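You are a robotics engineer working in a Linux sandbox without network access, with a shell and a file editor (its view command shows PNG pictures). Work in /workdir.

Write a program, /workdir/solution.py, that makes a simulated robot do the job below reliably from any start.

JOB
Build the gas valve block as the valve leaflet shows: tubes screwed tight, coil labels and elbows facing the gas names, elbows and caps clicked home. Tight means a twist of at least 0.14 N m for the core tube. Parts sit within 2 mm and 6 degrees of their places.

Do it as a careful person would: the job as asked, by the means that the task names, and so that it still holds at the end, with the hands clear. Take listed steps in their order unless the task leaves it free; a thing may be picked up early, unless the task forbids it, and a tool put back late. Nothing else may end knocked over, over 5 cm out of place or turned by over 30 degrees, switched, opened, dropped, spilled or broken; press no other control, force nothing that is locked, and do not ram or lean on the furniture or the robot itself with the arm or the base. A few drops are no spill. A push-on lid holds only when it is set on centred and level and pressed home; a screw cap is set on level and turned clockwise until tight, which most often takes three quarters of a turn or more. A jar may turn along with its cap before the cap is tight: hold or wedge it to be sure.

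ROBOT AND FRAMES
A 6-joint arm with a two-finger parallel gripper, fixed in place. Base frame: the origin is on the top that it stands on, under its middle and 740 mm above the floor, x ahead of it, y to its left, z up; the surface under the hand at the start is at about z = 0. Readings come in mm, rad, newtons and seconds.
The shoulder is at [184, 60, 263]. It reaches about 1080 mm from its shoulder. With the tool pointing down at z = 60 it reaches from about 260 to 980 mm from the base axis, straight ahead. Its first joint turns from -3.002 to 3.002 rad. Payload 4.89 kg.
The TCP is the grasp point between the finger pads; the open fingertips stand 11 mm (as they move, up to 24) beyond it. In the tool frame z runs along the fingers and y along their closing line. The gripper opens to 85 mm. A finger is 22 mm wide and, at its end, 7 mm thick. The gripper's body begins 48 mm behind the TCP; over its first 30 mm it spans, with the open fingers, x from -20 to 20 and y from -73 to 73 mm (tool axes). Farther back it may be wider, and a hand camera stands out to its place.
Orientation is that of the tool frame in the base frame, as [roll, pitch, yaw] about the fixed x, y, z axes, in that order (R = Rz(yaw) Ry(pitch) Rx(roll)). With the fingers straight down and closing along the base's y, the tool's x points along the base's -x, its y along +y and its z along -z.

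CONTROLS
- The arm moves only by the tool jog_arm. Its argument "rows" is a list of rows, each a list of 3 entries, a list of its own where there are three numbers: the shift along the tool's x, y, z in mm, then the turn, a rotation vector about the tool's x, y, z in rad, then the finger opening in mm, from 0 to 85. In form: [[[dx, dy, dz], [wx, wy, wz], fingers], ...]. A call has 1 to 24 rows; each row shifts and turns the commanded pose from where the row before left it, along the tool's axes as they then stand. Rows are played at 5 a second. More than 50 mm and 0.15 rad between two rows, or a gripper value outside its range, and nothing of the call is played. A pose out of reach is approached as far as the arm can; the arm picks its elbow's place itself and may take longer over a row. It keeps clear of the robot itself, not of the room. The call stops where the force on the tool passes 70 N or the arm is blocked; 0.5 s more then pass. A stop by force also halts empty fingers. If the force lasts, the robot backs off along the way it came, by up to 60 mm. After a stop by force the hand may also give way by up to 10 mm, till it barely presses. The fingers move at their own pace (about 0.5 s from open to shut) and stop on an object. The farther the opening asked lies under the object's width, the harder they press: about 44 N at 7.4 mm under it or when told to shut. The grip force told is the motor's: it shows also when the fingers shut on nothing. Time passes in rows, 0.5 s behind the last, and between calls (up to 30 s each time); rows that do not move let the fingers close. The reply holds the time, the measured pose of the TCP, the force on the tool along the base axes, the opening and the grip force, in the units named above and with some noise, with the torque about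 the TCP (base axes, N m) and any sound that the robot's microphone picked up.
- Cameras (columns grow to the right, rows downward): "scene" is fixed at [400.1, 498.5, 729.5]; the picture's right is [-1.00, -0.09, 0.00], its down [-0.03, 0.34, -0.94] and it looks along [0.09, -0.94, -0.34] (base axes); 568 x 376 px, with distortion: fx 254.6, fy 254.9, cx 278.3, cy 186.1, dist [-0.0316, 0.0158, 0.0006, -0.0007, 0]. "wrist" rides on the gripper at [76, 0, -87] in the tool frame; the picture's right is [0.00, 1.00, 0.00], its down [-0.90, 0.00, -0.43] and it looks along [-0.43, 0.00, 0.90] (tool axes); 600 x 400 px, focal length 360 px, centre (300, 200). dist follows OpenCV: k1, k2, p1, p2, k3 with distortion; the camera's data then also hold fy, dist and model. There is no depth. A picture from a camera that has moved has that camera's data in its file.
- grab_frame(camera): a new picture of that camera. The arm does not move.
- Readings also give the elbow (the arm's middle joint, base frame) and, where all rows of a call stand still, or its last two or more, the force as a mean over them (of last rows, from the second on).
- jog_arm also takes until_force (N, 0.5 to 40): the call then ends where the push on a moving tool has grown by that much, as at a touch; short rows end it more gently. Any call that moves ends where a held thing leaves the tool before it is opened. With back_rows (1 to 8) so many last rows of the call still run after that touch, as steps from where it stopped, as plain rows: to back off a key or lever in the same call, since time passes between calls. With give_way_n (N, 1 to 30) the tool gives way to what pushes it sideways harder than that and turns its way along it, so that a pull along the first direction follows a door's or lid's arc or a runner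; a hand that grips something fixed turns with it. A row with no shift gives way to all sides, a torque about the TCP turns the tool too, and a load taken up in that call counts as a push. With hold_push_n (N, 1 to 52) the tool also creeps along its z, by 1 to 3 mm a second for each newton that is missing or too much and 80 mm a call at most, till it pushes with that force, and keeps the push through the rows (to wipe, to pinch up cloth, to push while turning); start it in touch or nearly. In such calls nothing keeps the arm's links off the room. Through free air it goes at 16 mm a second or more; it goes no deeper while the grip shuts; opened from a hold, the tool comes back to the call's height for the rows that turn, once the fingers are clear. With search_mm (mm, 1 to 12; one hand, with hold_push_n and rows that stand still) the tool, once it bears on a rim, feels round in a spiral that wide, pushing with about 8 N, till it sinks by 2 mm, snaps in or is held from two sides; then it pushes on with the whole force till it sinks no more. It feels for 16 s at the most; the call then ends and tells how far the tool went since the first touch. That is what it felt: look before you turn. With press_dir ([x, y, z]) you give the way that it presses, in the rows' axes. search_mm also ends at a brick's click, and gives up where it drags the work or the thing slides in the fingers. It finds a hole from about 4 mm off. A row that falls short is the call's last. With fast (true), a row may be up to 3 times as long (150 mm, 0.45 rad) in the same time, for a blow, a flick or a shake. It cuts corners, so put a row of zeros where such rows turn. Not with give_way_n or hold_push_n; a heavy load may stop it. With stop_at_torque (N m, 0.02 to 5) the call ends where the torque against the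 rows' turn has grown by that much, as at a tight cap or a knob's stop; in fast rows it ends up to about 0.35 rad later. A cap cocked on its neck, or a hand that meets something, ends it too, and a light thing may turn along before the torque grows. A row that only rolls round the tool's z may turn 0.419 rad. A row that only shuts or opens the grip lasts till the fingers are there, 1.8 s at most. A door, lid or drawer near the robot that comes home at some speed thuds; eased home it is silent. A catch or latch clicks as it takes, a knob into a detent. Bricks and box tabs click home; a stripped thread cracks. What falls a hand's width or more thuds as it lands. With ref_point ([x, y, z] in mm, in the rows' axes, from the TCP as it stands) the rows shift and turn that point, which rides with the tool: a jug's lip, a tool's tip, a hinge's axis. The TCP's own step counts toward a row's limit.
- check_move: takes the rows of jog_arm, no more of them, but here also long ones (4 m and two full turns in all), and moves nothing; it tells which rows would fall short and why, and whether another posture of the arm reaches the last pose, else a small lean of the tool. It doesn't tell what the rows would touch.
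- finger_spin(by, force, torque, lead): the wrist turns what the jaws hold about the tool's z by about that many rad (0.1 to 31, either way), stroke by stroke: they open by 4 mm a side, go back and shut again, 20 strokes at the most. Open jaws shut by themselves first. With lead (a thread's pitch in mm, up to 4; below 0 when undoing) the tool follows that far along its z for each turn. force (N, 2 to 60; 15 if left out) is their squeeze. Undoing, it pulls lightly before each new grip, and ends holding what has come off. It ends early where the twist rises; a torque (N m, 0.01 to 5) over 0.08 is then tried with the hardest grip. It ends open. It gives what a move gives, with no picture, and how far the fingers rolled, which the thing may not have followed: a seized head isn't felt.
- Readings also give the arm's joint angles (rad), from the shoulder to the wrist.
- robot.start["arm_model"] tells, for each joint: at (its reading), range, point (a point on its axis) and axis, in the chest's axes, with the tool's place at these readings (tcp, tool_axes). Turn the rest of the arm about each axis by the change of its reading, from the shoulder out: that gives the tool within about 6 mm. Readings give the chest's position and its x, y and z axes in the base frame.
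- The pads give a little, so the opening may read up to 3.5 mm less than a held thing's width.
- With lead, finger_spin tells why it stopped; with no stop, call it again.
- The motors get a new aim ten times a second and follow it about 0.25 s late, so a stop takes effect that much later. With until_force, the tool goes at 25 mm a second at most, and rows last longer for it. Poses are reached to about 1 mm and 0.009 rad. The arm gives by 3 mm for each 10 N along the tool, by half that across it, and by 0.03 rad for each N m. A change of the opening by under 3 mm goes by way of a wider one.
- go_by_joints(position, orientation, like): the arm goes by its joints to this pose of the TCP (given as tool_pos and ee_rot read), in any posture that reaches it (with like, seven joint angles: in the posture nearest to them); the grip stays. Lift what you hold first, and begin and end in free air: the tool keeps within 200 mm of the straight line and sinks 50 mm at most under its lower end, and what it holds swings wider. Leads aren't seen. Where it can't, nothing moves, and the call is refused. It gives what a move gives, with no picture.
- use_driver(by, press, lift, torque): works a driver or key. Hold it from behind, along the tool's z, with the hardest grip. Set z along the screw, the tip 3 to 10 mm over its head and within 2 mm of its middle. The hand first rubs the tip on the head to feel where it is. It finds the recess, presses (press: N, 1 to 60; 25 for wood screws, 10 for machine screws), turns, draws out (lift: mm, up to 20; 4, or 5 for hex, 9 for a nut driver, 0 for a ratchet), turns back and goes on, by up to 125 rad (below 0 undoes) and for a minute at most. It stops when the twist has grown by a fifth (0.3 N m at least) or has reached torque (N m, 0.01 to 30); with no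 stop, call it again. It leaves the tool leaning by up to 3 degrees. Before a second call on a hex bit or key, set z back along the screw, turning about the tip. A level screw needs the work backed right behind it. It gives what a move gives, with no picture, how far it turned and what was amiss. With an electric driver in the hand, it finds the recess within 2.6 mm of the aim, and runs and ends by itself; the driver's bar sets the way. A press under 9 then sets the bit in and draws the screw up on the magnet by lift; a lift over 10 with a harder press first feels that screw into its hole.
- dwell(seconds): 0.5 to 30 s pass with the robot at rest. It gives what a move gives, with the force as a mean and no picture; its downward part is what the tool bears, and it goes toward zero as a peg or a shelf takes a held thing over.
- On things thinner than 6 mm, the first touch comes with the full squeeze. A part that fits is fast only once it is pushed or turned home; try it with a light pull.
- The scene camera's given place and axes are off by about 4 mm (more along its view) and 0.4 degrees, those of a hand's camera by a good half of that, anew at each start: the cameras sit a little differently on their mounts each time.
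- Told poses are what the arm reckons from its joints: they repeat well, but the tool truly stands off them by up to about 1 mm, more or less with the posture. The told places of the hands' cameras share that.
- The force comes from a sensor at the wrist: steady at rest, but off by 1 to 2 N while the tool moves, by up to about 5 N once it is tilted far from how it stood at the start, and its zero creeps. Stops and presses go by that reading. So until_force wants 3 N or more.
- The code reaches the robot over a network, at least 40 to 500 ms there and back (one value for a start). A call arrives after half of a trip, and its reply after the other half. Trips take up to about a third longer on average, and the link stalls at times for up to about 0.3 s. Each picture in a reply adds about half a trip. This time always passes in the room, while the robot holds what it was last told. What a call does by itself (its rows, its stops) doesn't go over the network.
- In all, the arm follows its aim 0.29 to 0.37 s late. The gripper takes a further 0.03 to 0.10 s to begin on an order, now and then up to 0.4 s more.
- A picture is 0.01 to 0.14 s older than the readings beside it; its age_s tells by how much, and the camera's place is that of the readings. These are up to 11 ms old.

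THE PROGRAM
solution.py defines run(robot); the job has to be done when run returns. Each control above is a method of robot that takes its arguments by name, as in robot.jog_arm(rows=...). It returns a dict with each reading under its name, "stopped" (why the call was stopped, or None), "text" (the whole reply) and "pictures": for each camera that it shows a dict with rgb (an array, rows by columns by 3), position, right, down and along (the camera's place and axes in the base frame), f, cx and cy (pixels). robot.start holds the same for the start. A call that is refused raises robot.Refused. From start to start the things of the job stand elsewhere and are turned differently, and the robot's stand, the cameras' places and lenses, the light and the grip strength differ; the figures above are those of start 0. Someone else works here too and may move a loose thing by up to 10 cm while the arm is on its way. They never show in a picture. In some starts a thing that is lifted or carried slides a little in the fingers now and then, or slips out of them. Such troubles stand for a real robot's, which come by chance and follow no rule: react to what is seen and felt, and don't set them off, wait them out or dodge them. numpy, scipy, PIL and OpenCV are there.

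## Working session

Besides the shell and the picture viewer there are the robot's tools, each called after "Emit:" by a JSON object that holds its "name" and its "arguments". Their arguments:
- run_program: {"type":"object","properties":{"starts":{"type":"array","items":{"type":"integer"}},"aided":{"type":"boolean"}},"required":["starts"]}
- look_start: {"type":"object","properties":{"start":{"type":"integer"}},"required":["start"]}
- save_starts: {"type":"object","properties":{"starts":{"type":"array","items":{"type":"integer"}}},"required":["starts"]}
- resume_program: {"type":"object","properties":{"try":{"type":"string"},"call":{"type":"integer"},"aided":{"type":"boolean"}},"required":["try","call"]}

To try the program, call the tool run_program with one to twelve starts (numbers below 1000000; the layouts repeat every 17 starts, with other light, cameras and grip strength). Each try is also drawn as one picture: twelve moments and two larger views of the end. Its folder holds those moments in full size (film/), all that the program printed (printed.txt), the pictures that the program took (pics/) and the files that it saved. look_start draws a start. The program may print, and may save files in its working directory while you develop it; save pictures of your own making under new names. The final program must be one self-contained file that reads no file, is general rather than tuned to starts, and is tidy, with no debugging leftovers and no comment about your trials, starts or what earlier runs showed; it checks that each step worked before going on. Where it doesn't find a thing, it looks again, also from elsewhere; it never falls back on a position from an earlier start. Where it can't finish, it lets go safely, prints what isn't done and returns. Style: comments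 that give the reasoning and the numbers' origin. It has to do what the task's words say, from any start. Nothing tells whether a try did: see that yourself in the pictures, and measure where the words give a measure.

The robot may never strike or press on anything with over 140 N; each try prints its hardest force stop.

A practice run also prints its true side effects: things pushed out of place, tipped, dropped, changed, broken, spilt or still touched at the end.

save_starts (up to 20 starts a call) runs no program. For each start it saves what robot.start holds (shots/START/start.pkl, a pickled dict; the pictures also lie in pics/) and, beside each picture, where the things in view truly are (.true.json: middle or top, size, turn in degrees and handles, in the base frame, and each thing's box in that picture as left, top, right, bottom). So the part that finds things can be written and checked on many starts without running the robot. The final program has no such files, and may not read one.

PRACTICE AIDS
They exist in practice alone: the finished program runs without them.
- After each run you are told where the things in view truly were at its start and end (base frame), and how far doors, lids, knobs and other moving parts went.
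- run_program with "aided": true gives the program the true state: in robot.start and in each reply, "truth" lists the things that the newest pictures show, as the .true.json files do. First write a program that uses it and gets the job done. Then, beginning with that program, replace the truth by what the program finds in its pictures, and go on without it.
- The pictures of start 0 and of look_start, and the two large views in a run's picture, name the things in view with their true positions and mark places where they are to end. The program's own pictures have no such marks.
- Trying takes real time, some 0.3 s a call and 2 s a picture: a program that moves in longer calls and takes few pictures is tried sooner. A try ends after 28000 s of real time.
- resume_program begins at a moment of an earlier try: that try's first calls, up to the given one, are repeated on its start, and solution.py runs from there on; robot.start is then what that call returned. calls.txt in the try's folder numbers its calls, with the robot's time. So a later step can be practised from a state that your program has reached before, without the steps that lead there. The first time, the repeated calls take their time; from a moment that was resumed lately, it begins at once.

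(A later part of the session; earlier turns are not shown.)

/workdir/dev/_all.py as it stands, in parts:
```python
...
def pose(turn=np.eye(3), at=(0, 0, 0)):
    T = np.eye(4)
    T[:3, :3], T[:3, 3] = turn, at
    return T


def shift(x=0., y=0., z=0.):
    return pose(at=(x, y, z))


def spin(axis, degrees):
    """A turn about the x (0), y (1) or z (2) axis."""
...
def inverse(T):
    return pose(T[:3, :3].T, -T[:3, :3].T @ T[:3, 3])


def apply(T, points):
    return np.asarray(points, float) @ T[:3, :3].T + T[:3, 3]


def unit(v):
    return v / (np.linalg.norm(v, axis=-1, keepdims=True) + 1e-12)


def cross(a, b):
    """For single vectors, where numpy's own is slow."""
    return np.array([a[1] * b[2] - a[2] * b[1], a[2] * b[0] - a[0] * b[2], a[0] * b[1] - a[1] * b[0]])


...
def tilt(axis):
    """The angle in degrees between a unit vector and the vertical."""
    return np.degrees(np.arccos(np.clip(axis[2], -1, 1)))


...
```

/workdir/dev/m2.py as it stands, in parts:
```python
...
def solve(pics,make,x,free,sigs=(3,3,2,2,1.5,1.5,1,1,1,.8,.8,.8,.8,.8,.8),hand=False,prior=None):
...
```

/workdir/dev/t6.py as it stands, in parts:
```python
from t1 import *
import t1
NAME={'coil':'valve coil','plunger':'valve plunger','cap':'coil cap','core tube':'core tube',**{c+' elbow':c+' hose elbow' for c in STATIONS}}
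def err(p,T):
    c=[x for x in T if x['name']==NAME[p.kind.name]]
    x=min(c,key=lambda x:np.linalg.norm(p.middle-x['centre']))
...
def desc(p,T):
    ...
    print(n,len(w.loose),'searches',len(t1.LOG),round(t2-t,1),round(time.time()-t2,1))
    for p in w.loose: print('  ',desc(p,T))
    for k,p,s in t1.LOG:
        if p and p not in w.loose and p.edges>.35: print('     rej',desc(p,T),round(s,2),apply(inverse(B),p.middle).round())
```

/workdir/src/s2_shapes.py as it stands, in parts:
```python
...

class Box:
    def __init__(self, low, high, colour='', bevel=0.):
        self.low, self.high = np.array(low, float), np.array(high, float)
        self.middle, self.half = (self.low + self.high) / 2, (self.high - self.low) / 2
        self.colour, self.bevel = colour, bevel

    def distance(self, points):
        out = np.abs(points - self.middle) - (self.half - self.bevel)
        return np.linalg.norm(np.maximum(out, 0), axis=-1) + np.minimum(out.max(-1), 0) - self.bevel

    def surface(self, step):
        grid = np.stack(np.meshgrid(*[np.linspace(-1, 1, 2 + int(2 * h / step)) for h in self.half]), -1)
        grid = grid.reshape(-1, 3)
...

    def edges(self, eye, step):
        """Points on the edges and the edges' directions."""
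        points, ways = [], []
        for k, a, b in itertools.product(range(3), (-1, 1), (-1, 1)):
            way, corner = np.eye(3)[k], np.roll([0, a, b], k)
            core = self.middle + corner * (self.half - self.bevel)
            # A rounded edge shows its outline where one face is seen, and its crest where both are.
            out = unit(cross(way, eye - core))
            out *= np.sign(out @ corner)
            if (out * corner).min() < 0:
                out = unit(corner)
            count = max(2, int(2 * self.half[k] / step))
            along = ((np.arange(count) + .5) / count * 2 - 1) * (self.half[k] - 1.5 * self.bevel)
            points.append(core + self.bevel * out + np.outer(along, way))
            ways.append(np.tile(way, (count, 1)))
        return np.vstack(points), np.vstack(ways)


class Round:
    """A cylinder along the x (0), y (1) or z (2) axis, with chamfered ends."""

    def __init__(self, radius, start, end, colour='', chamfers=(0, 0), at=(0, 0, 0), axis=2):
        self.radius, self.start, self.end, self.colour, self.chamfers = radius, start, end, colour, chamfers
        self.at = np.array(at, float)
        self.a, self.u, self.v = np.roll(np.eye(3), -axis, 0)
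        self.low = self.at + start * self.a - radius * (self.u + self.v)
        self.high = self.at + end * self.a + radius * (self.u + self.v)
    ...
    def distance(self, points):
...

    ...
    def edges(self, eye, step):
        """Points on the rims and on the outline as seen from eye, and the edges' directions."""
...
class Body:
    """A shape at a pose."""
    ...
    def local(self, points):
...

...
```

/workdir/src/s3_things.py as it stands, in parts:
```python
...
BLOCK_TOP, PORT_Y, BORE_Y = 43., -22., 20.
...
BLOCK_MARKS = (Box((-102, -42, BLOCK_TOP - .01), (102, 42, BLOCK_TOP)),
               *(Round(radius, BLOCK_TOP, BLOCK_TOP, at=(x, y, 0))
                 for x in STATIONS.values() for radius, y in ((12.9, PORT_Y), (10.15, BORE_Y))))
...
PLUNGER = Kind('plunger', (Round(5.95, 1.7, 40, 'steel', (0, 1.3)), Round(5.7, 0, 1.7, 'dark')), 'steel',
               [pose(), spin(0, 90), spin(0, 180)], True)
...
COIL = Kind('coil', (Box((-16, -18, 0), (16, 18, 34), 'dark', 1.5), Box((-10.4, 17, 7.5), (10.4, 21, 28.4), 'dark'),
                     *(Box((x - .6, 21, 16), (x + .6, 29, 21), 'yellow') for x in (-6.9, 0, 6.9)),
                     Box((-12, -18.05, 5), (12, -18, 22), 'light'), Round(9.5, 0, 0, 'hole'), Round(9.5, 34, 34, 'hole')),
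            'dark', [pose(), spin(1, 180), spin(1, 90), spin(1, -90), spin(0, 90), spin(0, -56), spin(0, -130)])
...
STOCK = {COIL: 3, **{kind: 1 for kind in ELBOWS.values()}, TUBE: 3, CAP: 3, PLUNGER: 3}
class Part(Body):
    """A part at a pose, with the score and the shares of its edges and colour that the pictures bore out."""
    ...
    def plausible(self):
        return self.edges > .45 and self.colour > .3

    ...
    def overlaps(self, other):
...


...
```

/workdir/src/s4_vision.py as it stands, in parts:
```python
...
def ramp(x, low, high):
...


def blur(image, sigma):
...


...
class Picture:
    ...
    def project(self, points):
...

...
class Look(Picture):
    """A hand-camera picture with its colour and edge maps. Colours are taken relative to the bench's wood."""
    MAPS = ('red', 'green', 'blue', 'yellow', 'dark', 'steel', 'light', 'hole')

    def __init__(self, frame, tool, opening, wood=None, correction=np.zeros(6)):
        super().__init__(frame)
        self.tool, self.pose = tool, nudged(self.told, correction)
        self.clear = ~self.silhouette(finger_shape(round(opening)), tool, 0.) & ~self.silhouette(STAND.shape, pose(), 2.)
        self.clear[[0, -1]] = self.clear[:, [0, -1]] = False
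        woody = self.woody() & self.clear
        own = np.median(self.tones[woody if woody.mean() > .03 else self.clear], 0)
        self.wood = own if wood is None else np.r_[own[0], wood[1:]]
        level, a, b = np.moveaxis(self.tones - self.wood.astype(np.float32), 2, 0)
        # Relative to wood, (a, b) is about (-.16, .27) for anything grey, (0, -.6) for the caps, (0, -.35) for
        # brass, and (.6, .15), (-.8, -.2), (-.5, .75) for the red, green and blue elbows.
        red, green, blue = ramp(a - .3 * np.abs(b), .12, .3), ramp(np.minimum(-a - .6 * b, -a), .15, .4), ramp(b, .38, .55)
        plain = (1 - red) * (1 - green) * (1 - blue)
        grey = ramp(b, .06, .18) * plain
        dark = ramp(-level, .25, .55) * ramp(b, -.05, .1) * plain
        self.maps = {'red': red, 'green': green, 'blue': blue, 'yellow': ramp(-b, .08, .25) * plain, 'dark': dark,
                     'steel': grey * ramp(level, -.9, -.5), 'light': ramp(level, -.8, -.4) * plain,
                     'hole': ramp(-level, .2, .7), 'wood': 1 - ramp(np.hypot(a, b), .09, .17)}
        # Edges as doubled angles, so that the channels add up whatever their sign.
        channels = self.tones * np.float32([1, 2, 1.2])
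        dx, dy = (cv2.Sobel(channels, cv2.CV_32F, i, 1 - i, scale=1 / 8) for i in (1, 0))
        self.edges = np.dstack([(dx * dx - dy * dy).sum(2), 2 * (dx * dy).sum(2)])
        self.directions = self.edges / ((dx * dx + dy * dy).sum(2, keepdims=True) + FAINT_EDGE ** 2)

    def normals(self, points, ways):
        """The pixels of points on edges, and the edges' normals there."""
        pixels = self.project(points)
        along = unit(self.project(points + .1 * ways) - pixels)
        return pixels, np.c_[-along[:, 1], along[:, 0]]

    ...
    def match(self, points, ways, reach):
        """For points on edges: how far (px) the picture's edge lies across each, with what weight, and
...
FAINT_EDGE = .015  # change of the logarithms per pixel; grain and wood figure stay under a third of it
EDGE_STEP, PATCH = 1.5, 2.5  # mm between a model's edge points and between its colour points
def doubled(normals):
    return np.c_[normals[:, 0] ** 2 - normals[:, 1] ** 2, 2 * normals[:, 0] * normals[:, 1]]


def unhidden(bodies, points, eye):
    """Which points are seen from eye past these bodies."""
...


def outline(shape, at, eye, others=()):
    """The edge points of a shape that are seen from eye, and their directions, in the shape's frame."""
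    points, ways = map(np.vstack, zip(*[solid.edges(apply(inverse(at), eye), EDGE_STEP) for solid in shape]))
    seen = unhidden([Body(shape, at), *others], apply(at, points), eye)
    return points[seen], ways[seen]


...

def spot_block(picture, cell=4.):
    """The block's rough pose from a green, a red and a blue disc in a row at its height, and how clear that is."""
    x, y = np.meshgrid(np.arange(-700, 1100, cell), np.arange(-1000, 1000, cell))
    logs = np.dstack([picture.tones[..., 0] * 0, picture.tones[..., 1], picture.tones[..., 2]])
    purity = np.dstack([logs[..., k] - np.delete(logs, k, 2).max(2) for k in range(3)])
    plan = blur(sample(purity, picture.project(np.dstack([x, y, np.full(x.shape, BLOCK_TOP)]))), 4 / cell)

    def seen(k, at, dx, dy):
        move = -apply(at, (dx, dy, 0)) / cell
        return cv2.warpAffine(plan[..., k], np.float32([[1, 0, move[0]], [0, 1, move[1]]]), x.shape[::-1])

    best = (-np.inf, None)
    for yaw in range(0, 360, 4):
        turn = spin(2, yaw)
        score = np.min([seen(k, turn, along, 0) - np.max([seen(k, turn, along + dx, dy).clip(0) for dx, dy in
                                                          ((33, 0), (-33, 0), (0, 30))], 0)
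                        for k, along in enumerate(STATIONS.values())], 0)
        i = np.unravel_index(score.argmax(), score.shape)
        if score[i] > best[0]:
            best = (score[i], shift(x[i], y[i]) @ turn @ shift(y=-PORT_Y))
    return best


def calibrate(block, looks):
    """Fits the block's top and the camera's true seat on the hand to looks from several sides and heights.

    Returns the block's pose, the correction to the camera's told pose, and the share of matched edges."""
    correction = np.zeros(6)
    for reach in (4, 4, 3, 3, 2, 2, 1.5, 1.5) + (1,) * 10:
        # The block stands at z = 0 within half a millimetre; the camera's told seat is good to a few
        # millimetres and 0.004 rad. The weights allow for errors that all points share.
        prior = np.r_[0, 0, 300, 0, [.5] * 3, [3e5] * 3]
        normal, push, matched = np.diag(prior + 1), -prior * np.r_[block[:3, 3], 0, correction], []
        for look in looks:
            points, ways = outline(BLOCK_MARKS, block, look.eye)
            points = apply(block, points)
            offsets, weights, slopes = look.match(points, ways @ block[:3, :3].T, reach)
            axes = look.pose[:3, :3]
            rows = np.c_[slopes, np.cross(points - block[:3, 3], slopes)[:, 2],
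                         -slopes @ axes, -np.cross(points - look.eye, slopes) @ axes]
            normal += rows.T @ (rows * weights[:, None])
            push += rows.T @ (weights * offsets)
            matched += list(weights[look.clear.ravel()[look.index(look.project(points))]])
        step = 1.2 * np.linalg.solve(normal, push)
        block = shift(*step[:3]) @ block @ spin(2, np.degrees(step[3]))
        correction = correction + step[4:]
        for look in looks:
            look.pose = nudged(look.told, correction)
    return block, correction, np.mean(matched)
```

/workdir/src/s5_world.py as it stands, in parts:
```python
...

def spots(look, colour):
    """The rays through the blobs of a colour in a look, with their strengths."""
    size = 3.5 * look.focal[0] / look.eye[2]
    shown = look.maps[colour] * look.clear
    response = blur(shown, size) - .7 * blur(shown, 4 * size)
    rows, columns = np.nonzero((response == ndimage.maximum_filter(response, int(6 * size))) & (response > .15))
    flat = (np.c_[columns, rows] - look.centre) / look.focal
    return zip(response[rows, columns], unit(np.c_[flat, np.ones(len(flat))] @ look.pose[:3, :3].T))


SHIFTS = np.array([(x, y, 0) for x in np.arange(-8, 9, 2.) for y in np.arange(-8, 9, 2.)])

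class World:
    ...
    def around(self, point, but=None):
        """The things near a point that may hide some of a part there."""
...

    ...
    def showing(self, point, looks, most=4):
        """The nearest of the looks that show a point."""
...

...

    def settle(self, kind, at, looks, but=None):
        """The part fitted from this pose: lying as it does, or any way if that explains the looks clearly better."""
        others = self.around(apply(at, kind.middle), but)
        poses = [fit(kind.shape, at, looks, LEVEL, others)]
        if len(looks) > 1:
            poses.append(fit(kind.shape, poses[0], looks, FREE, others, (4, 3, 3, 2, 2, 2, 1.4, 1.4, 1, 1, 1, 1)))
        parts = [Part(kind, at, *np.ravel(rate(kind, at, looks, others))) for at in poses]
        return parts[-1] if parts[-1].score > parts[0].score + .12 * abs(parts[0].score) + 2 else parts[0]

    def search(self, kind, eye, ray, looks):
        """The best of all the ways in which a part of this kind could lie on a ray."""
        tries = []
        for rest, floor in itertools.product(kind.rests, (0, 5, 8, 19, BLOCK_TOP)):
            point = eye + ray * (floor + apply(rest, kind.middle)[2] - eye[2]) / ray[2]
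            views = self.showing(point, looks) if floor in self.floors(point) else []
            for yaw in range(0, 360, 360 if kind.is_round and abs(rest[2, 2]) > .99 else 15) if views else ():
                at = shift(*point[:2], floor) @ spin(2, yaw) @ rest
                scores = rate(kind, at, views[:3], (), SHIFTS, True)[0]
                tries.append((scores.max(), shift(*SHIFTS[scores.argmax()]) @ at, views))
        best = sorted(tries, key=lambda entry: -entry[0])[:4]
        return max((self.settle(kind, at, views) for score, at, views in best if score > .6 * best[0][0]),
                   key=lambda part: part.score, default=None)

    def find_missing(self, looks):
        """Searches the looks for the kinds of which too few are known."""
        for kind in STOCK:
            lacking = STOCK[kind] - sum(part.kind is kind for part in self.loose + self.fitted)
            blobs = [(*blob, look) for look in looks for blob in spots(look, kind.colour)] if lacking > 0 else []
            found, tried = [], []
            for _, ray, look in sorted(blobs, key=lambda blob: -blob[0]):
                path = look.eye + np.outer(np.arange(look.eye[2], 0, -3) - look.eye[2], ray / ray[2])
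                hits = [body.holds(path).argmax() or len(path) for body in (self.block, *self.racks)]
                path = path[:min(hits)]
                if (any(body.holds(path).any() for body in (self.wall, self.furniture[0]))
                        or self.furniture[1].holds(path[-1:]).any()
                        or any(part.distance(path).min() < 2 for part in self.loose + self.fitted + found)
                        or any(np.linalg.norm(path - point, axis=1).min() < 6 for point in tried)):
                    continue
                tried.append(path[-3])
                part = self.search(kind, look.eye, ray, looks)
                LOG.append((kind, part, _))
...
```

View /workdir/v/a.png

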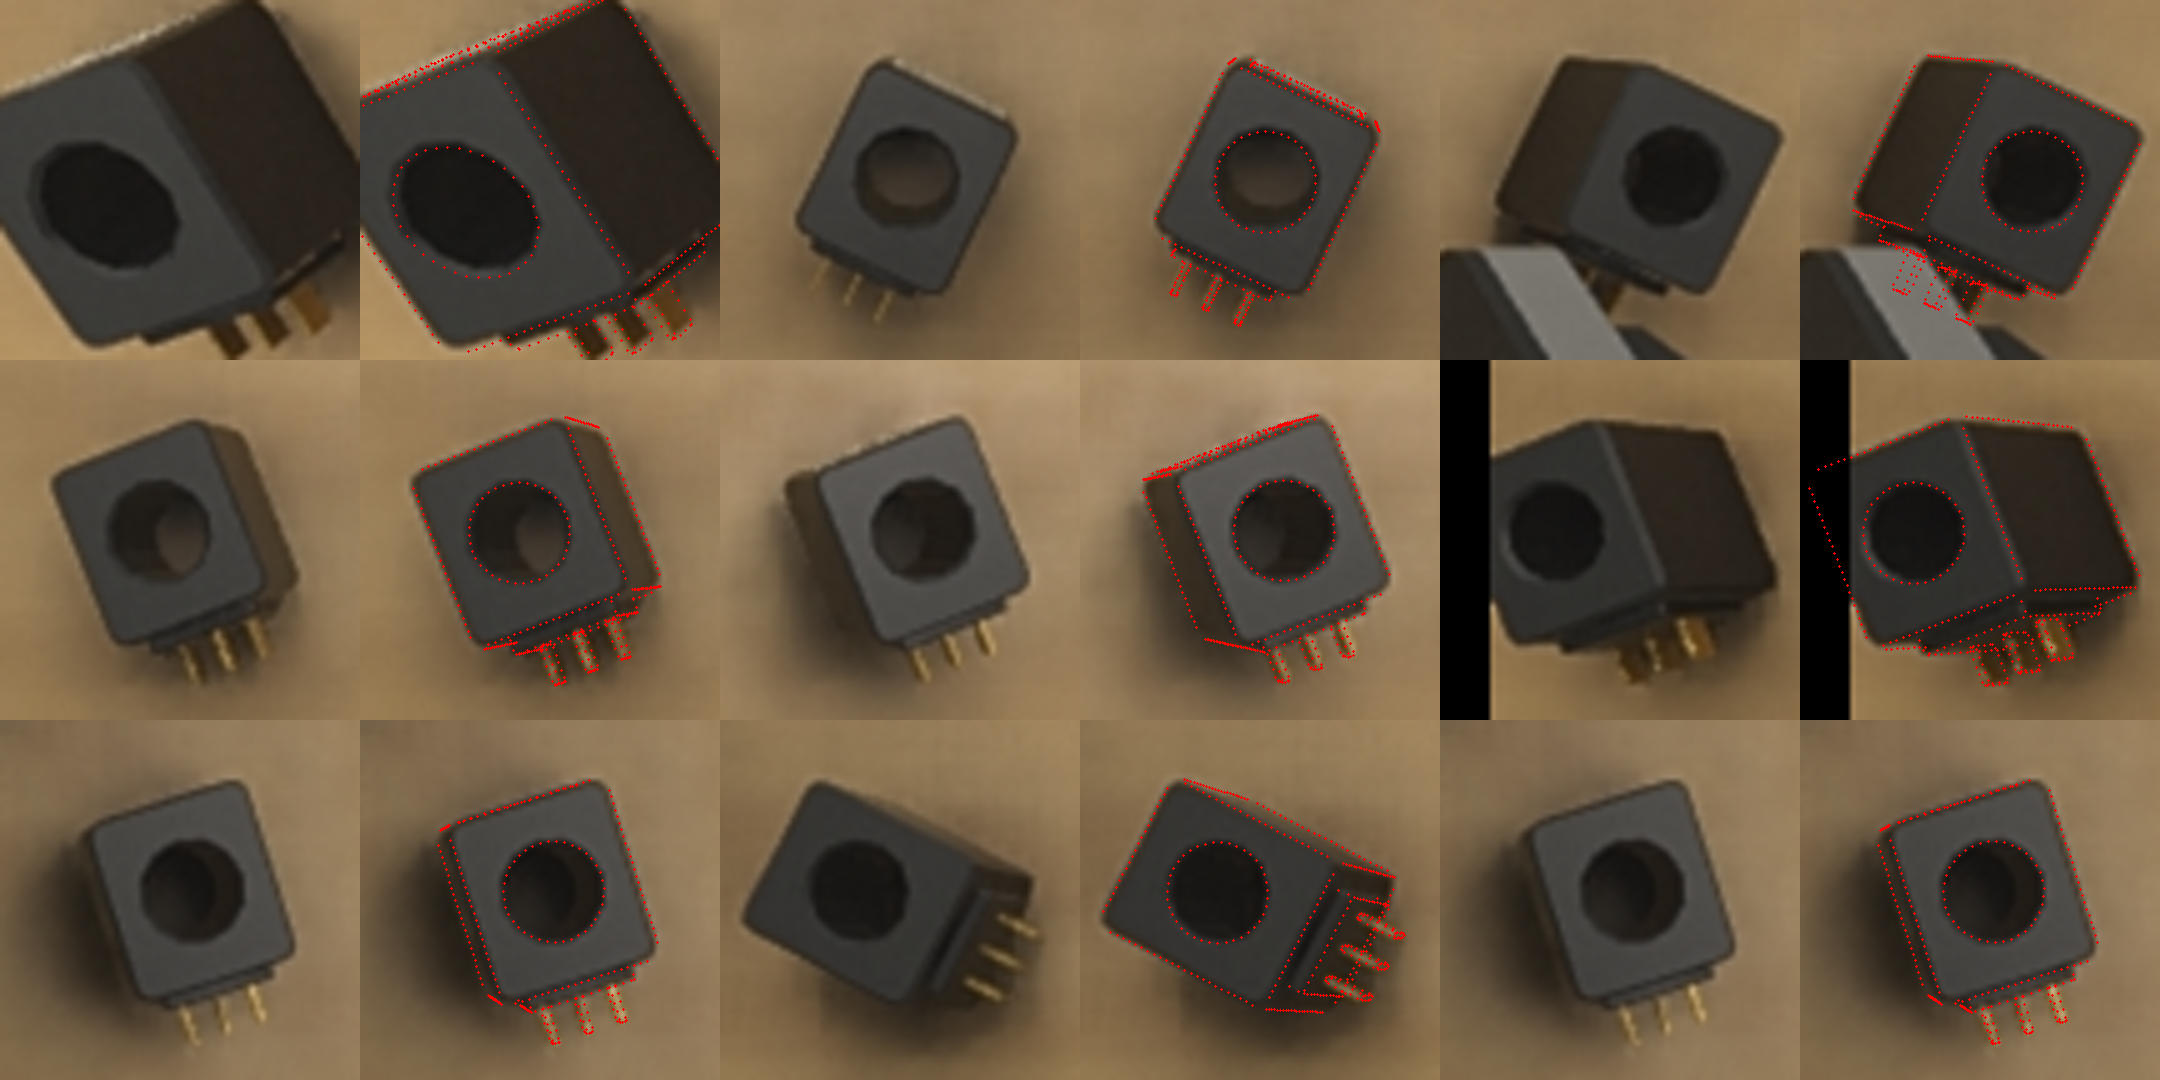

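```bash
cd /workdir && python - <<'E'
s=open('src/s2_shapes.py').read()
a=s.index('''    def edges(self, eye, step):
        """Points on the edges and the edges' directions."""'''); b=s.index("class Round:")
s=s[:a]+'''    def edges(self, eye, step):
        """Points on the edges and the edges' directions."""
        cores = self.middle + self.CORNERS * (self.half - self.bevel)
        # A rounded edge shows its outline where one face is seen, and its crest where both are.
        out = unit(np.cross(self.WAYS, eye - cores))
        out *= np.sign((out * self.CORNERS).sum(1, keepdims=True))
        out = np.where((out * self.CORNERS).min(1, keepdims=True) < 0, unit(self.CORNERS), out)
        halves = self.WAYS @ self.half - 1.5 * self.bevel
        counts = (2 * halves / step + .3).astype(int)
        edge = np.repeat(np.arange(12), counts)
        along = ((np.arange(len(edge)) - (np.cumsum(counts) - counts)[edge] + .5) / counts[edge] * 2 - 1) * halves[edge]
        return (cores + self.bevel * out)[edge] + along[:, None] * self.WAYS[edge], self.WAYS[edge]


'''+s[b:]
s=s.replace('''class Box:
''','''class Box:
    WAYS = np.repeat(np.eye(3), 4, 0)
    CORNERS = np.array([np.roll([0., a, b], k) for k in range(3) for a in (-1, 1) for b in (-1, 1)])

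''')
open('src/s2_shapes.py','w').write(s)

s=open('src/s4_vision.py').read()
a=s.index("def outline("); b=s.index("def spot_block(")
s=s[:a]+'''@lru_cache(8192)
def edges_from(shape, eye):
    """The edge points of a shape that are seen from eye, about evenly spaced in the picture, and their
    directions; all in the shape's frame."""
    points, ways = map(np.vstack, zip(*[solid.edges(np.array(eye), EDGE_STEP) for solid in shape]))
    lengths = np.linalg.norm(np.cross(ways, unit(eye - points)), axis=1)
    kept = np.diff(np.floor(np.cumsum(lengths)), prepend=0) > 0
    points, ways = points[kept], ways[kept]
    seen = unhidden([Body(shape, pose())], points, eye)
    return points[seen], ways[seen]


@lru_cache(8192)
def patches_from(kind, eye):
    """Evenly spread points of a part's skin as seen from eye, in its own frame, and their colours."""
    ray = unit(np.array(eye) - kind.middle)
    side = unit(cross(ray, np.eye(3)[np.argmin(np.abs(ray))]))
    flat = kind.skin @ np.c_[side, cross(ray, side)] / PATCH
    cells = np.rint(flat)
    near = np.nonzero(np.linalg.norm(flat - cells, axis=1) < .38)[0]
    near = near[np.argsort(-kind.skin[near] @ ray)]
    front = near[np.unique(cells[near] @ [1, 999], return_index=True)[1]]
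    return kind.skin[front], kind.colours[front]


def eye_of(at, look, coarse):
    """The camera's place in a thing's frame, rounded so that the views of it can be used again."""
    eye = apply(inverse(at), look.eye)
    return tuple(unit(np.rint(unit(eye - [0, 0, 15]) * 5)) * 260 + [0, 0, 15] if coarse else np.rint(eye / 4) * 4)


def outline(shape, at, look, others=(), coarse=False):
    """The edge points of a shape that a look shows past the other bodies, and their directions."""
    points, ways = edges_from(shape, eye_of(at, look, coarse))
    seen = unhidden(others, apply(at, points), look.eye) if others else slice(None)
    return points[seen], ways[seen]


# How much of its colour a point must show to speak for the part, and what the point then counts. Steel
# mirrors the wood, so little is asked of it; holes may show anything that lies behind them.
COLOUR_RULES = {'steel': (.25, .5), 'hole': (.4, .7), 'light': (.5, 1.)}


def rate(kind, at, looks, others=(), shifts=np.zeros((1, 3)), coarse=False):
    """How well a part at this pose, moved by each shift, explains the looks.

    Returns the scores (matched edge and colour points less unmatched ones, per look), and the shares
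    of matched edges and of the part's telling colour."""
    sums = np.zeros((5, len(shifts)))
    middle = apply(at, kind.middle)
    for look in looks:
        moves = (look.project(middle + shifts) - look.project(middle))[:, None]
        points, ways = outline(kind.shape, at, look, others, coarse)
        pixels, normals = look.normals(apply(at, points), ways @ at[:3, :3].T)
        index, clear = look.index(pixels + moves), look.clear.ravel()
        agree = np.einsum('spk,pk->s', look.directions[coarse].take(index, 0), doubled(normals))
        count = clear[index].sum(1)
        sums[:3] += agree - .25 * count, agree, count
        patches, colours = patches_from(kind, eye_of(at, look, coarse))
        patches = apply(at, patches)
        seen = unhidden(others, patches, look.eye) if others else True
        index = look.index(look.project(patches) + moves)
        for colour in {solid.colour for solid in kind.shape}:
            own = index[:, (colours == colour) & seen]
            shown, count = look.maps[colour].ravel()[own].sum(1), clear[own].sum(1)
            least, worth = COLOUR_RULES.get(colour, (.5, 1.))
            sums[0] += worth * (shown - least * count)
            if colour == kind.colour:
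                sums[3:] += shown, count
    return sums[0] / len(looks), sums[1] / (sums[2] + 1), sums[3] / (sums[4] + 1)


LEVEL = np.eye(6)[[0, 1, 5]]  # the motions of a thing that lies on a level top: x, y and yaw
FREE = np.eye(6)


def fit(shape, at, looks, motions=LEVEL, others=(), reaches=(3, 2, 2, 1.4, 1.4, 1, 1, 1), coarse=False):
    """Moves a shape by the given motions (rows of shift and turn, base axes) till its edges lie on the looks'."""
    for k, reach in enumerate(reaches):
        if k % 4 == 0:
            outlines = [outline(shape, at, look, others, coarse) for look in looks]
        pivot = apply(at, (shape[0].low + shape[0].high) / 2)
        # The damping stands for a doubt of 1 mm and 0.1 rad per step against about a pixel per point.
        normal, push = motions @ np.diag([1, 1, 1, 100, 100, 100.]) @ motions.T, np.zeros(len(motions))
        for look, (points, ways) in zip(looks, outlines):
            points = apply(at, points)
            offsets, weights, slopes = look.match(points, ways @ at[:3, :3].T, reach)
            rows = np.c_[slopes, np.cross(points - pivot, slopes)] @ motions.T
            normal += rows.T @ (rows * weights[:, None])
            push += rows.T @ (weights * offsets)
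        step = 1.3 * np.linalg.solve(normal, push) @ motions
        at = pose(Rotation.from_rotvec(step[3:]).as_matrix(), pivot + step[:3]) @ shift(*-pivot) @ at
    return at


'''+s[b:]
s=s.replace("points, ways = outline(BLOCK_MARKS, block, look.eye)","points, ways = outline(BLOCK_MARKS, block, look)")
s=s.replace('''        self.directions = self.edges / ((dx * dx + dy * dy).sum(2, keepdims=True) + FAINT_EDGE ** 2)
''','''        sharp = self.edges * (self.clear / ((dx * dx + dy * dy).sum(2) + np.float32(FAINT_EDGE ** 2)))[..., None]
        # A coarse search steps by 2 mm, so it gets the edges' directions blurred by half of that.
        soft = blur(sharp, self.focal[0] / max(self.eye[2], 100))
        self.directions = [edges.reshape(-1, 2) for edges in (sharp, soft * self.clear[..., None])]
''')
s=s.replace('''        self.maps = {'red': red, 'green': green, 'blue': blue, 'yellow': ramp(-b, .08, .25) * plain, 'dark': dark,
                     'steel': grey * ramp(level, -.9, -.5), 'light': ramp(level, -.8, -.4) * plain,
                     'hole': ramp(-level, .2, .7), 'wood': 1 - ramp(np.hypot(a, b), .09, .17)}
''','''        maps = {'red': red, 'green': green, 'blue': blue, 'yellow': ramp(-b, .08, .25) * plain, 'dark': dark,
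                'steel': grey * ramp(level, -.9, -.5), 'light': ramp(level, -.8, -.4) * plain,
                'hole': ramp(-level, .2, .7), 'wood': 1 - ramp(np.hypot(a, b), .09, .17)}
        self.maps = {colour: shown * self.clear for colour, shown in maps.items()}
''')
s=s.replace("""    MAPS = ('red', 'green', 'blue', 'yellow', 'dark', 'steel', 'light', 'hole')
""","")
open('src/s4_vision.py','w').write(s)

s=open('src/s5_world.py').read()
a=s.index("def spots("); b=s.index("SHIFTS =")
s=s[:a]+'''def spots(look, kind):
    """The rays through the blobs of a kind's colour and size in a look, with their strengths."""
    size = (7 if kind is COIL else 3.5) * look.focal[0] / look.eye[2] / 2
    shown = cv2.resize(look.maps[kind.colour], None, fx=.5, fy=.5, interpolation=cv2.INTER_AREA)
    response = blur(shown, size) - .7 * blur(shown, 4 * size)
    rows, columns = np.nonzero((response == ndimage.maximum_filter(response, int(6 * size))) & (response > .15))
    flat = (2 * np.c_[columns, rows] + .5 - look.centre) / look.focal
    return zip(response[rows, columns], unit(np.c_[flat, np.ones(len(flat))] @ look.pose[:3, :3].T))


'''+s[b:]
a=s.index("    def settle(")
s=s[:a]+'''    def settle(self, kind, at, looks, but=None):
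        """The part fitted from this pose: lying as it does, or any way if that explains the looks clearly better."""
        others = self.around(apply(at, kind.middle), but)
        poses = [fit(kind.shape, at, looks, LEVEL, others)]
        if len(looks) > 1:
            poses.append(fit(kind.shape, poses[0], looks, FREE, others, (4, 3, 3, 2, 2, 2, 1.4, 1.4, 1, 1, 1, 1)))
        parts = [Part(kind, at, *np.ravel(rate(kind, at, looks, others))) for at in poses]
        return parts[-1] if parts[-1].score > parts[0].score + .1 * abs(parts[0].score) + 2 else parts[0]

    def search(self, kind, eye, ray, looks):
        """The best of all the ways in which a part of this kind could lie on a ray."""
        def point_at(height):
            return eye + ray * (height - eye[2]) / ray[2]

        floors = [floor for floor in (0, 5, 8, 19, BLOCK_TOP) if floor in self.floors(point_at(floor + 12))]
        views = self.showing(point_at(min(floors) + 15), looks) if floors else []
        tries = []
        for rest, floor in itertools.product(kind.rests, floors if views else ()):
            x, y, _ = point_at(floor + apply(rest, kind.middle)[2])
            poses = [shift(x, y, floor) @ spin(2, yaw) @ rest
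                     for yaw in range(0, 360, 360 if kind.is_round and abs(rest[2, 2]) > .99 else 15)]
            scores = np.array([rate(kind, at, views[:3], (), SHIFTS, True)[0] for at in poses])
            best = scores.max(1)
            tries += [(best[k], shift(*SHIFTS[scores[k].argmax()]) @ poses[k])
                      for k in np.nonzero((best >= np.roll(best, 1)) & (best >= np.roll(best, -1)))[0]]
        tries = sorted(tries, key=lambda entry: -entry[0])[:10]
        poses = [fit(kind.shape, at, views, reaches=(3, 2, 2, 1.4), coarse=True)
                 for score, at in tries if score > .6 * tries[0][0] + 3]
        poses = sorted(poses, key=lambda at: -rate(kind, at, views)[0][0])[:3]
        # Parts are laid out standing, so the other ways of lying need a little more proof.
        return max((self.settle(kind, at, views) for at in poses), default=None,
                   key=lambda part: part.score * (1.06 if part.pose[2, 2] > .9 else 1))

    def find_missing(self, looks, thorough=False):
        """Searches the looks for the kinds of which too few are known; on the block only if thorough."""
        for kind in STOCK:
            lacking = STOCK[kind] - sum(part.kind is kind for part in self.loose + self.fitted)
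            blobs = [(*blob, look) for look in looks for blob in spots(look, kind)] if lacking > 0 else []
            # The block bears all the colours, and the racks are as grey as steel.
            misleading = [] if thorough else [self.block] + self.racks * (kind is PLUNGER)
            found, tried = [], []
            for _, ray, look in sorted(blobs, key=lambda blob: -blob[0]):
                path = look.eye + np.outer(np.arange(110, -1, -3) - look.eye[2], ray / ray[2])
                x, y, _ = self.block.local(path[-1])
                if (abs(x) > 570 or not -400 < y < 330 or self.furniture[1].distance(path[-1:])[0] < 3
                        or any(body.distance(path).min() < 3 for body in (self.furniture[0], *misleading,
                                                                          *self.loose, *self.fitted, *found))
                        or any(np.linalg.norm(path - point, axis=1).min() < 8 for point in tried)):
                    continue
                tried.append(path[-5])
                part = self.search(kind, look.eye, ray, looks)
                LOG.append((kind, part, 0))
                if part and part.plausible:
                    found.append(part)
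            for part in sorted(found, key=lambda part: -part.score):
                if lacking > 0 and not any(part.overlaps(other) for other in self.loose + self.fitted):
                    self.loose.append(part)
                    lacking -= 1
'''
open('src/s5_world.py','w').write(s)
s=open('src/s3_things.py').read()
s=s.replace("self.edges > .45 and self.colour > .3","self.edges > .45 and self.colour > .12")
open('src/s3_things.py','w').write(s)
E
cd dev && export OMP_NUM_THREADS=1 && python -m cProfile -o /tmp/prof t6.py 108 && python -c "
import pstats; pstats.Stats('/tmp/prof').sort_stats('cumtime').print_stats(25)" | cut -c1-150 | tail -30
```

```text
108 14 searches 114 3.8 51.8
   coil         sc   252 e 0.76 c 0.89 err [-0.1 -0.4  0. ] tilt 0/0 yaw 1
   coil         sc   198 e 0.72 c 0.73 err [-0.6 -0.6  0. ] tilt 0/0 yaw -0
   coil         sc   155 e 0.68 c 0.63 err [-0.4 -0.6 -0.7] tilt 2/0 yaw -1
   green elbow  sc    92 e 0.69 c 0.83 err [-1.   0.1 -0. ] tilt 90/90 yaw -83
   red elbow    sc    93 e 0.67 c 0.86 err [-0.8 -0.3 -0. ] tilt 90/90 yaw 63
   blue elbow   sc    61 e 0.69 c 0.53 err [-0.7 -0.1  0.2] tilt 90/90 yaw -2
   core tube    sc   132 e 0.77 c 0.73 err [-0.8 -0.6 -0. ] tilt 0/0 yaw 0
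   core tube    sc   132 e 0.76 c 0.73 err [-1.2 -0.1  0. ] tilt 0/0 yaw 0
   core tube    sc   129 e 0.76 c 0.82 err [-0.6 -0.4 -0. ] tilt 0/0 yaw 0
   cap          sc   117 e 0.94 c 0.97 err [-1.5 -0.2  0.3] tilt 0/0 yaw 0
   cap          sc   116 e 0.94 c 0.97 err [-1.  -0.4  0.2] tilt 0/0 yaw 0
   cap          sc   111 e 0.92 c 0.93 err [-1.7 -0.   0.2] tilt 0/0 yaw 0
   plunger      sc    46 e 0.75 c 0.32 err [-0.3 -0.3  0. ] tilt 0/0 yaw 0
   plunger      sc    44 e 0.74 c 0.20 err [-0.9 -0.2  0. ] tilt 0/0 yaw 0
     rej coil         sc    82 e 0.39 c 0.67 err [-25.3 385.2   1.9] tilt 104/0 yaw 78 0 [-285. -142.   19.]
     rej coil         sc    85 e 0.44 c 0.70 err [-26.6 404.6   1.9] tilt 16/0 yaw -153 0 [-304. -143.   19.]
     rej core tube    sc    26 e 0.40 c 0.54 err [-220.8 -317.6   -0. ] tilt 0/0 yaw 0 0 [ 259. -119.   30.]
     rej core tube    sc    28 e 0.42 c 0.51 err [  63.2 -322.7   -3.6] tilt 9/0 yaw 0 0 [264. 165.  26.]
     rej core tube    sc    24 e 0.40 c 0.57 err [-219.9 -317.7   -0. ] tilt 0/0 yaw 0 0 [ 259. -118.   30.]
     rej plunger      sc    41 e 0.41 c 0.96 err [  46.8 -580.6   -1.3] tilt 72/0 yaw 0 0 [470. -70.  19.]
   List reduced from 2404 to 25 due to restriction <25>

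   ncalls  tottime  percall  cumtime  percall filename:lineno(function)
    399/1    0.004    0.000   56.932   56.932 {built-in method builtins.exec}
        1    0.002    0.002   56.932   56.932 t6.py:1(<module>)
        1    0.030    0.030   51.774   51.774 /workdir/dev/_all.py:809(find_missing)
      114    0.134    0.001   51.011    0.447 /workdir/dev/_all.py:785(search)
    13777   18.843    0.001   48.105    0.003 /workdir/dev/_all.py:572(rate)
    81264    2.976    0.000   13.658    0.000 /workdir/dev/_all.py:494(index)
   282504    0.115    0.000    9.703    0.000 {method 'clip' of 'numpy.ndarray' objects}
    38804    0.139    0.000    5.385    0.000 /workdir/dev/_all.py:560(outline)
   638884    4.068    0.000    4.068    0.000 {method 'reduce' of 'numpy.ufunc' objects}
   198773    3.217    0.000    4.048    0.000 /workdir/dev/_all.py:433(project)
     2018    0.121    0.000    3.871    0.002 /workdir/dev/_all.py:529(edges_from)
        1    0.004    0.004    3.814    3.814 /workdir/dev/_all.py:736(map_bench)
    41381    0.264    0.000    3.042    0.000 /workdir/dev/_all.py:488(normals)
      156    0.120    0.001    2.980    0.019 /workdir/dev/_all.py:605(fit)
    76749    0.606    0.000    2.502    0.000 /workdir/dev/_all.py:554(eye_of)
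16782/14082    0.005    0.000    2.367    0.000 {built-in method builtins.max}
      159    0.000    0.000    2.362    0.015 /workdir/dev/_all.py:806(<genexpr>)
       45    0.002    0.000    2.362    0.052 /workdir/dev/_all.py:776(settle)
     2621    0.238    0.000    2.337    0.001 /workdir/dev/_all.py:522(unhidden)
        3    0.999    0.333    2.309    0.770 /workdir/dev/_all.py:690(find_rectangle)
   341433    0.136    0.000    2.026    0.000 {method 'sum' of 'numpy.ndarray' objects}
     4211    0.265    0.000    2.022    0.000 /workdir/dev/_all.py:300(holds)
```

```bash
cd /workdir && python - <<'E'
s=open('src/s4_vision.py').read()
s=s.replace('''        moves = (look.project(middle + shifts) - look.project(middle))[:, None]
''','''        moves = np.rint(look.project(middle + shifts) - look.project(middle)).astype(int) @ [[1], [look.size[0]]]
''')
s=s.replace('''        index, clear = look.index(pixels + moves), look.clear.ravel()
        agree = np.einsum('spk,pk->s', look.directions[coarse].take(index, 0), doubled(normals))
        count = clear[index].sum(1)
''','''        index = look.index(pixels) + moves
        agree = look.directions[coarse].take(index, 0, mode='clip').reshape(len(shifts), -1) @ doubled(normals).ravel()
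        count = look.clear.take(index, mode='clip').sum(1)
''')
s=s.replace('''        index = look.index(look.project(patches) + moves)
        for colour in {solid.colour for solid in kind.shape}:
            own = index[:, (colours == colour) & seen]
            shown, count = look.maps[colour].ravel()[own].sum(1), clear[own].sum(1)
''','''        index = look.index(look.project(patches))
        for colour in {solid.colour for solid in kind.shape}:
            own = index[(colours == colour) & seen] + moves
            shown, count = (image.take(own, mode='clip').sum(1) for image in (look.maps[colour], look.clear))
''')
s=s.replace("    return np.c_[normals[:, 0] ** 2 - normals[:, 1] ** 2, 2 * normals[:, 0] * normals[:, 1]]","    x, y = normals.T\n    return np.float32([x * x - y * y, 2 * x * y]).T")
s=s.replace("        return pixels, np.c_[-along[:, 1], along[:, 0]]","        return pixels, along[:, ::-1] * [-1, 1]")
open('src/s4_vision.py','w').write(s)
s=open('src/s5_world.py').read()
s=s.replace("LOG.append((kind, part, 0))","LOG.append((kind, part, _, (x, y), look.tag))").replace("x, y, _ = self.block.local(path[-1])","x, y = self.block.local(path[-1])[:2]")
open('src/s5_world.py','w').write(s)
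s=open('dev/t6.py').read()
s=s.replace("for k,p,s in t1.LOG:","for k,p,s,xy,tag in t1.LOG:\n        if len(sys.argv)==2: print(k.name,round(s,2),np.round(xy),tag,round(p.edges,2) if p else None,end=' | ')")
open('dev/t6.py','w').write(s)
E
cd dev && export OMP_NUM_THREADS=1 && python t6.py 108
```

```text
108 14 searches 114 3.9 20.4
   coil         sc   252 e 0.76 c 0.89 err [-0.1 -0.4  0. ] tilt 0/0 yaw 1
   coil         sc   198 e 0.72 c 0.73 err [-0.6 -0.6  0. ] tilt 0/0 yaw -0
   coil         sc   155 e 0.68 c 0.63 err [-0.4 -0.6 -0.7] tilt 2/0 yaw -1
   green elbow  sc    92 e 0.69 c 0.83 err [-1.   0.1 -0. ] tilt 90/90 yaw -83
   red elbow    sc    93 e 0.67 c 0.86 err [-0.8 -0.3 -0. ] tilt 90/90 yaw 63
   blue elbow   sc    61 e 0.69 c 0.53 err [-0.7 -0.1  0.2] tilt 90/90 yaw -2
   core tube    sc   132 e 0.77 c 0.73 err [-0.8 -0.6 -0. ] tilt 0/0 yaw 0
   core tube    sc   132 e 0.76 c 0.73 err [-1.2 -0.1 -0. ] tilt 0/0 yaw 0
   core tube    sc   129 e 0.76 c 0.82 err [-0.6 -0.4 -0. ] tilt 0/0 yaw 0
   cap          sc   117 e 0.94 c 0.97 err [-1.5 -0.2  0.2] tilt 0/0 yaw 0
   cap          sc   116 e 0.94 c 0.97 err [-1.  -0.4  0.2] tilt 0/0 yaw 0
   cap          sc   111 e 0.92 c 0.93 err [-1.7 -0.   0.2] tilt 0/0 yaw 0
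   plunger      sc    46 e 0.75 c 0.32 err [-0.3 -0.3  0. ] tilt 0/0 yaw 0
   plunger      sc    44 e 0.74 c 0.20 err [-0.9 -0.2  0. ] tilt 0/0 yaw 0
coil 0.78 [ 366. -151.] s270_-160 0.72 | coil 0.78 [  98. -120.] s90_-160 0.76 | coil 0.76 [414.  98.] s270_110 0.68 | coil 0.68 [-242. -140.] s-450_-160 0.31 | coil 0.64 [-523.  -99.] s-270_-160 None | coil 0.61 [-234.   27.] s-90_-160 None | coil 0.58 [-151.   11.] s-450_110 None | coil 0.55 [-182.   22.] cal-135 None | coil 0.54 [-308. -147.] cal0 0.4 |      rej coil         sc    85 e 0.40 c 0.67 err [-25.5 384.8   1.2] tilt 104/0 yaw 78 0.54 [-284. -142.   18.]
coil 0.53 [-247. -252.] cal0 None | coil 0.52 [-302. -143.] s-450_-160 0.44 |      rej coil         sc    85 e 0.44 c 0.70 err [-26.6 404.6   1.9] tilt 16/0 yaw -153 0.52 [-304. -143.   19.]
coil 0.5 [-354. -140.] s-450_-160 0.33 | coil 0.47 [-215.   11.] s-450_110 None | coil 0.47 [-210. -129.] s90_-160 None | coil 0.47 [-428. -135.] s-450_-160 0.32 | coil 0.46 [-340.   91.] s-270_110 None | coil 0.46 [-152.  -32.] s90_110 None | coil 0.44 [-153.   10.] cal-45 None | coil 0.44 [-292.   11.] s-90_110 None | coil 0.44 [-149. -128.] cal-90 None | coil 0.4 [-306.   86.] s-450_110 None | coil 0.37 [-150.   94.] s90_110 None | coil 0.36 [-544.   -9.] s-270_-160 None | coil 0.35 [-166.    8.] s-270_110 None | coil 0.34 [-150.  -36.] cal-135 None | coil 0.34 [-53.  74.] cal-135 None | coil 0.34 [-232.  112.] s90_110 None | coil 0.33 [ -56. -144.] cal180 None | coil 0.32 [-254.  111.] s-90_110 None | coil 0.32 [-152.  -69.] s90_-160 None | coil 0.32 [-219. -113.] s-90_-160 None | coil 0.31 [466. -69.] s270_-160 None | coil 0.31 [-289.  112.] s-90_110 None | coil 0.31 [-148.   47.] cal-135 None | coil 0.3 [-234.  -51.] s-90_110 None | coil 0.3 [-293. -112.] s-90_-160 None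 | coil 0.3 [-216.  -78.] s-90_-160 None | coil 0.3 [-388. -111.] s-90_-160 None | coil 0.3 [-290.  -51.] s-90_110 None | coil 0.3 [-176.  -51.] s-90_110 None | coil 0.27 [-195. -129.] cal-90 None | coil 0.27 [-343. -112.] s-90_-160 None | coil 0.27 [-219. -208.] s90_-160 0.06 | coil 0.26 [-306.   12.] s-450_110 None | coil 0.26 [-265.  110.] s-270_110 None | coil 0.26 [-163. -117.] s-450_-160 None | coil 0.26 [-306.  -38.] s-450_110 None | coil 0.25 [-216. -287.] s90_-160 None | coil 0.25 [-434. -114.] s-270_-160 None | coil 0.23 [-111. -111.] cal180 None | coil 0.23 [-217. -252.] s90_-160 None | coil 0.22 [-153.  -62.] cal-45 None | coil 0.22 [-186.  109.] s-270_110 None | coil 0.2 [-72. 154.] cal180 None | coil 0.2 [-266.  172.] s-450_110 None | coil 0.19 [-111. -113.] s90_-160 None | coil 0.18 [-165. -111.] s-90_-160 None | coil 0.18 [-54. 123.] cal180 None | coil 0.18 [468.  96.] s270_110 None | coil 0.17 [-47.  69.] cal-45 None | coil 0.17 [-154.   75.] s-450_110 None | coil 0.16 [-373.  118.] s-450_110 None | green elbow 0.78 [ -52. -160.] cal0 0.69 | red elbow 0.8 [-173. -134.] cal0 0.67 | blue elbow 0.79 [-342.   83.] s-90_110 0.69 | core tube 0.78 [351.  14.] s450_110 None | core tube 0.77 [ 259. -116.] s270_-160 0.4 |      rej core tube    sc    26 e 0.40 c 0.54 err [-220.8 -317.6   -0. ] tilt 0/0 yaw 0 0.77 [ 259. -119.   30.]
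core tube 0.76 [265. 169.] s270_110 0.42 |      rej core tube    sc    28 e 0.42 c 0.50 err [  63.3 -322.8   -3.9] tilt 9/0 yaw 0 0.76 [264. 165.  26.]
core tube 0.75 [-62. 101.] s-270_110 0.76 | core tube 0.74 [-261.  157.] s-450_110 0.76 | core tube 0.74 [353.  12.] s450_-160 None | core tube 0.73 [350.  15.] s90_110 None | core tube 0.72 [ 260. -117.] s450_110 0.4 |      rej core tube    sc    24 e 0.40 c 0.57 err [-219.9 -317.7   -0. ] tilt 0/0 yaw 0 0.72 [ 259. -118.   30.]
core tube 0.72 [-361.  105.] s-90_110 0.77 | core tube 0.52 [ 253. -119.] cal180 None | cap 0.78 [351.  14.] s450_110 0.92 | cap 0.77 [ 259. -116.] s270_-160 0.94 | cap 0.76 [265. 169.] s270_110 0.94 | plunger 0.76 [-127. -120.] cal-90 0.75 | plunger 0.66 [-164. -144.] s-450_-160 None | plunger 0.62 [472. -79.] s450_-160 0.41 |      rej plunger      sc    41 e 0.41 c 0.96 err [  46.8 -580.6   -1.3] tilt 72/0 yaw 0 0.62 [470. -70.  19.]
plunger 0.56 [-528.  -83.] s-270_-160 None | plunger 0.55 [472. -25.] s450_110 0.25 | plunger 0.53 [-242. -140.] cal-45 None | plunger 0.49 [-531.   -4.] s-270_-160 None | plunger 0.43 [-503. -112.] s-270_-160 None | plunger 0.32 [365.   1.] s450_110 None | plunger 0.3 [ 379. -147.] s450_110 None | plunger 0.29 [359.  29.] s450_110 None | plunger 0.26 [-302. -100.] s-450_-160 None | plunger 0.25 [-206. -123.] s-90_-160 0.74 | plunger 0.24 [ 65. -90.] s-90_-160 None | plunger 0.23 [ 235. -252.] s270_-160 None | plunger 0.23 [-393.   -8.] s-450_110 None | plunger 0.21 [ -82. -148.] cal180 None | plunger 0.21 [ -66. -362.] s-450_-160 None | plunger 0.21 [ -83. -250.] s-90_-160 None | plunger 0.21 [ 350. -127.] s450_110 None | plunger 0.21 [-293. -154.] cal0 None | plunger 0.2 [399. -28.] s450_110 None | plunger 0.2 [354. -34.] s450_110 None | plunger 0.19 [-380.  -24.]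 s-450_110 None | plunger 0.18 [ 184. -198.] s270_-160 None | plunger 0.17 [ 343. -214.] s450_-160 None | plunger 0.17 [ 392. -115.] s450_110 None | plunger 0.16 [-301.  170.] s-450_110 None | plunger 0.16 [  45. -246.] s90_-160 None | plunger 0.16 [419. 197.] s270_110 None | plunger 0.16 [ 396. -258.] s450_-160 None | plunger 0.16 [-334.    0.] s-450_110 None | plunger 0.16 [ 217. -207.] s270_-160 None | plunger 0.15 [398. -66.] s450_110 None | plunger 0.15 [  96. -223.] s90_-160 None | plunger 0.15 [ -64. -221.] s-90_-160 None | 
```

```bash
cd /workdir && python - <<'E'
s=open('src/s5_world.py').read()
s=s.replace("""    rows, columns = np.nonzero((response == ndimage.maximum_filter(response, int(6 * size))) & (response > .15))
""","""    peaks = (response == ndimage.maximum_filter(response, int(6 * size))) & (response > (.15 if kind is PLUNGER else .35))
    rows, columns = np.nonzero(peaks)
""")
s=s.replace("""                    found.append(part)
""","""                    found.append(part)
                if sum(part.edges > .65 for part in found) >= lacking:
                    break
""")
open('src/s5_world.py','w').write(s)
s=open('src/s3_things.py').read()
s=s.replace("self.edges > .45 and self.colour > .12","self.edges > .52 and self.colour > .1")
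open('src/s3_things.py','w').write(s)
s=open('dev/t6.py').read()
s=s.replace("    for p in w.loose: print('  ',desc(p,T))","""    for p in w.loose:
        e,x=err(p,T)
        if len(sys.argv)==2 or p.edges<.62 or (np.abs(e).max()>2.2 and x['tilt'] not in (37,)) or abs(tilt(p.pose[:3,2])-x['tilt'])>3 or (p.kind is COIL and abs(float(desc(p,T).split()[-1]))>3): print('  ',desc(p,T))
    pickle.dump([(p.kind.name,p.pose) for p in w.loose],open(f'../v/loose{n}.pkl','wb'))""").replace("p.edges>.35","p.edges>.45")
open('dev/t6.py','w').write(s)
E
cd dev && export OMP_NUM_THREADS=1 && (python t6.py 102 103 104 105 106 107 108 109 110 > /tmp/a.txt & python t6.py 111 112 113 114 115 116 100 118 > /tmp/b.txt; wait; cat /tmp/a.txt /tmp/b.txt)
```

```text
102 15 searches 22 3.7 5.3
   coil         sc   177 e 0.73 c 0.71 err [-0.5 -0.9  0. ] tilt 180/0 yaw -179
   core tube    sc   100 e 0.56 c 0.66 err [-0.9 -1.9 -0. ] tilt 100/99 yaw 0
103 15 searches 19 3.6 3.5
104 15 searches 19 3.3 3.4
105 15 searches 21 3.3 3.4
106 15 searches 19 3.0 3.0
   coil         sc   238 e 0.76 c 0.85 err [-2.   0.3  0. ] tilt 180/0 yaw -180
107 15 searches 19 3.5 3.1
   coil         sc   171 e 0.71 c 0.66 err [0.4 1.2 0. ] tilt 180/0 yaw -179
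   coil         sc   170 e 0.66 c 0.69 err [-0.6  1.   0. ] tilt 180/0 yaw 179
   core tube    sc    74 e 0.68 c 0.52 err [ 0.  -0.5  6. ] tilt 0/0 yaw 0
108 14 searches 54 3.3 3.8
109 15 searches 29 2.9 5.0
   green elbow  sc    83 e 0.62 c 0.89 err [-0.4  0.6 -0. ] tilt 90/90 yaw -83
110 15 searches 21 2.9 3.2
111 15 searches 19 3.7 5.6
   coil         sc   270 e 0.82 c 0.90 err [-0.6  1.4 -0. ] tilt 180/0 yaw -180
112 15 searches 23 3.6 4.3
113 15 searches 36 3.3 5.5
114 15 searches 33 3.2 5.2
   coil         sc   159 e 0.57 c 0.81 err [ 7.4 -5.8  0. ] tilt 0/0 yaw -178
   red elbow    sc    83 e 0.61 c 0.85 err [-1.1 -0.3 -0. ] tilt 90/90 yaw 73
115 15 searches 21 3.1 3.9
   coil         sc   253 e 0.82 c 0.84 err [0.8 2.2 0. ] tilt 180/0 yaw 180
   coil         sc   148 e 0.66 c 0.59 err [0.8 1.8 0. ] tilt 180/0 yaw -180
     rej coil         sc    67 e 0.45 c 0.55 err [ 8.  -4.6  0.4] tilt 84/0 yaw 158 0.77 [  7. -94.  17.]
116 15 searches 20 3.2 3.6
   red elbow    sc    87 e 0.70 c 0.88 err [-7.7 -2.7 -3.7] tilt 26/63 yaw 30
100 15 searches 39 3.1 6.0
   green elbow  sc    80 e 0.62 c 0.79 err [ 0.1  0.2 -0. ] tilt 90/90 yaw -69
118 15 searches 20 2.9 2.6
   coil         sc   176 e 0.67 c 0.68 err [1.1 0.2 0.1] tilt 10/7 yaw -0
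```

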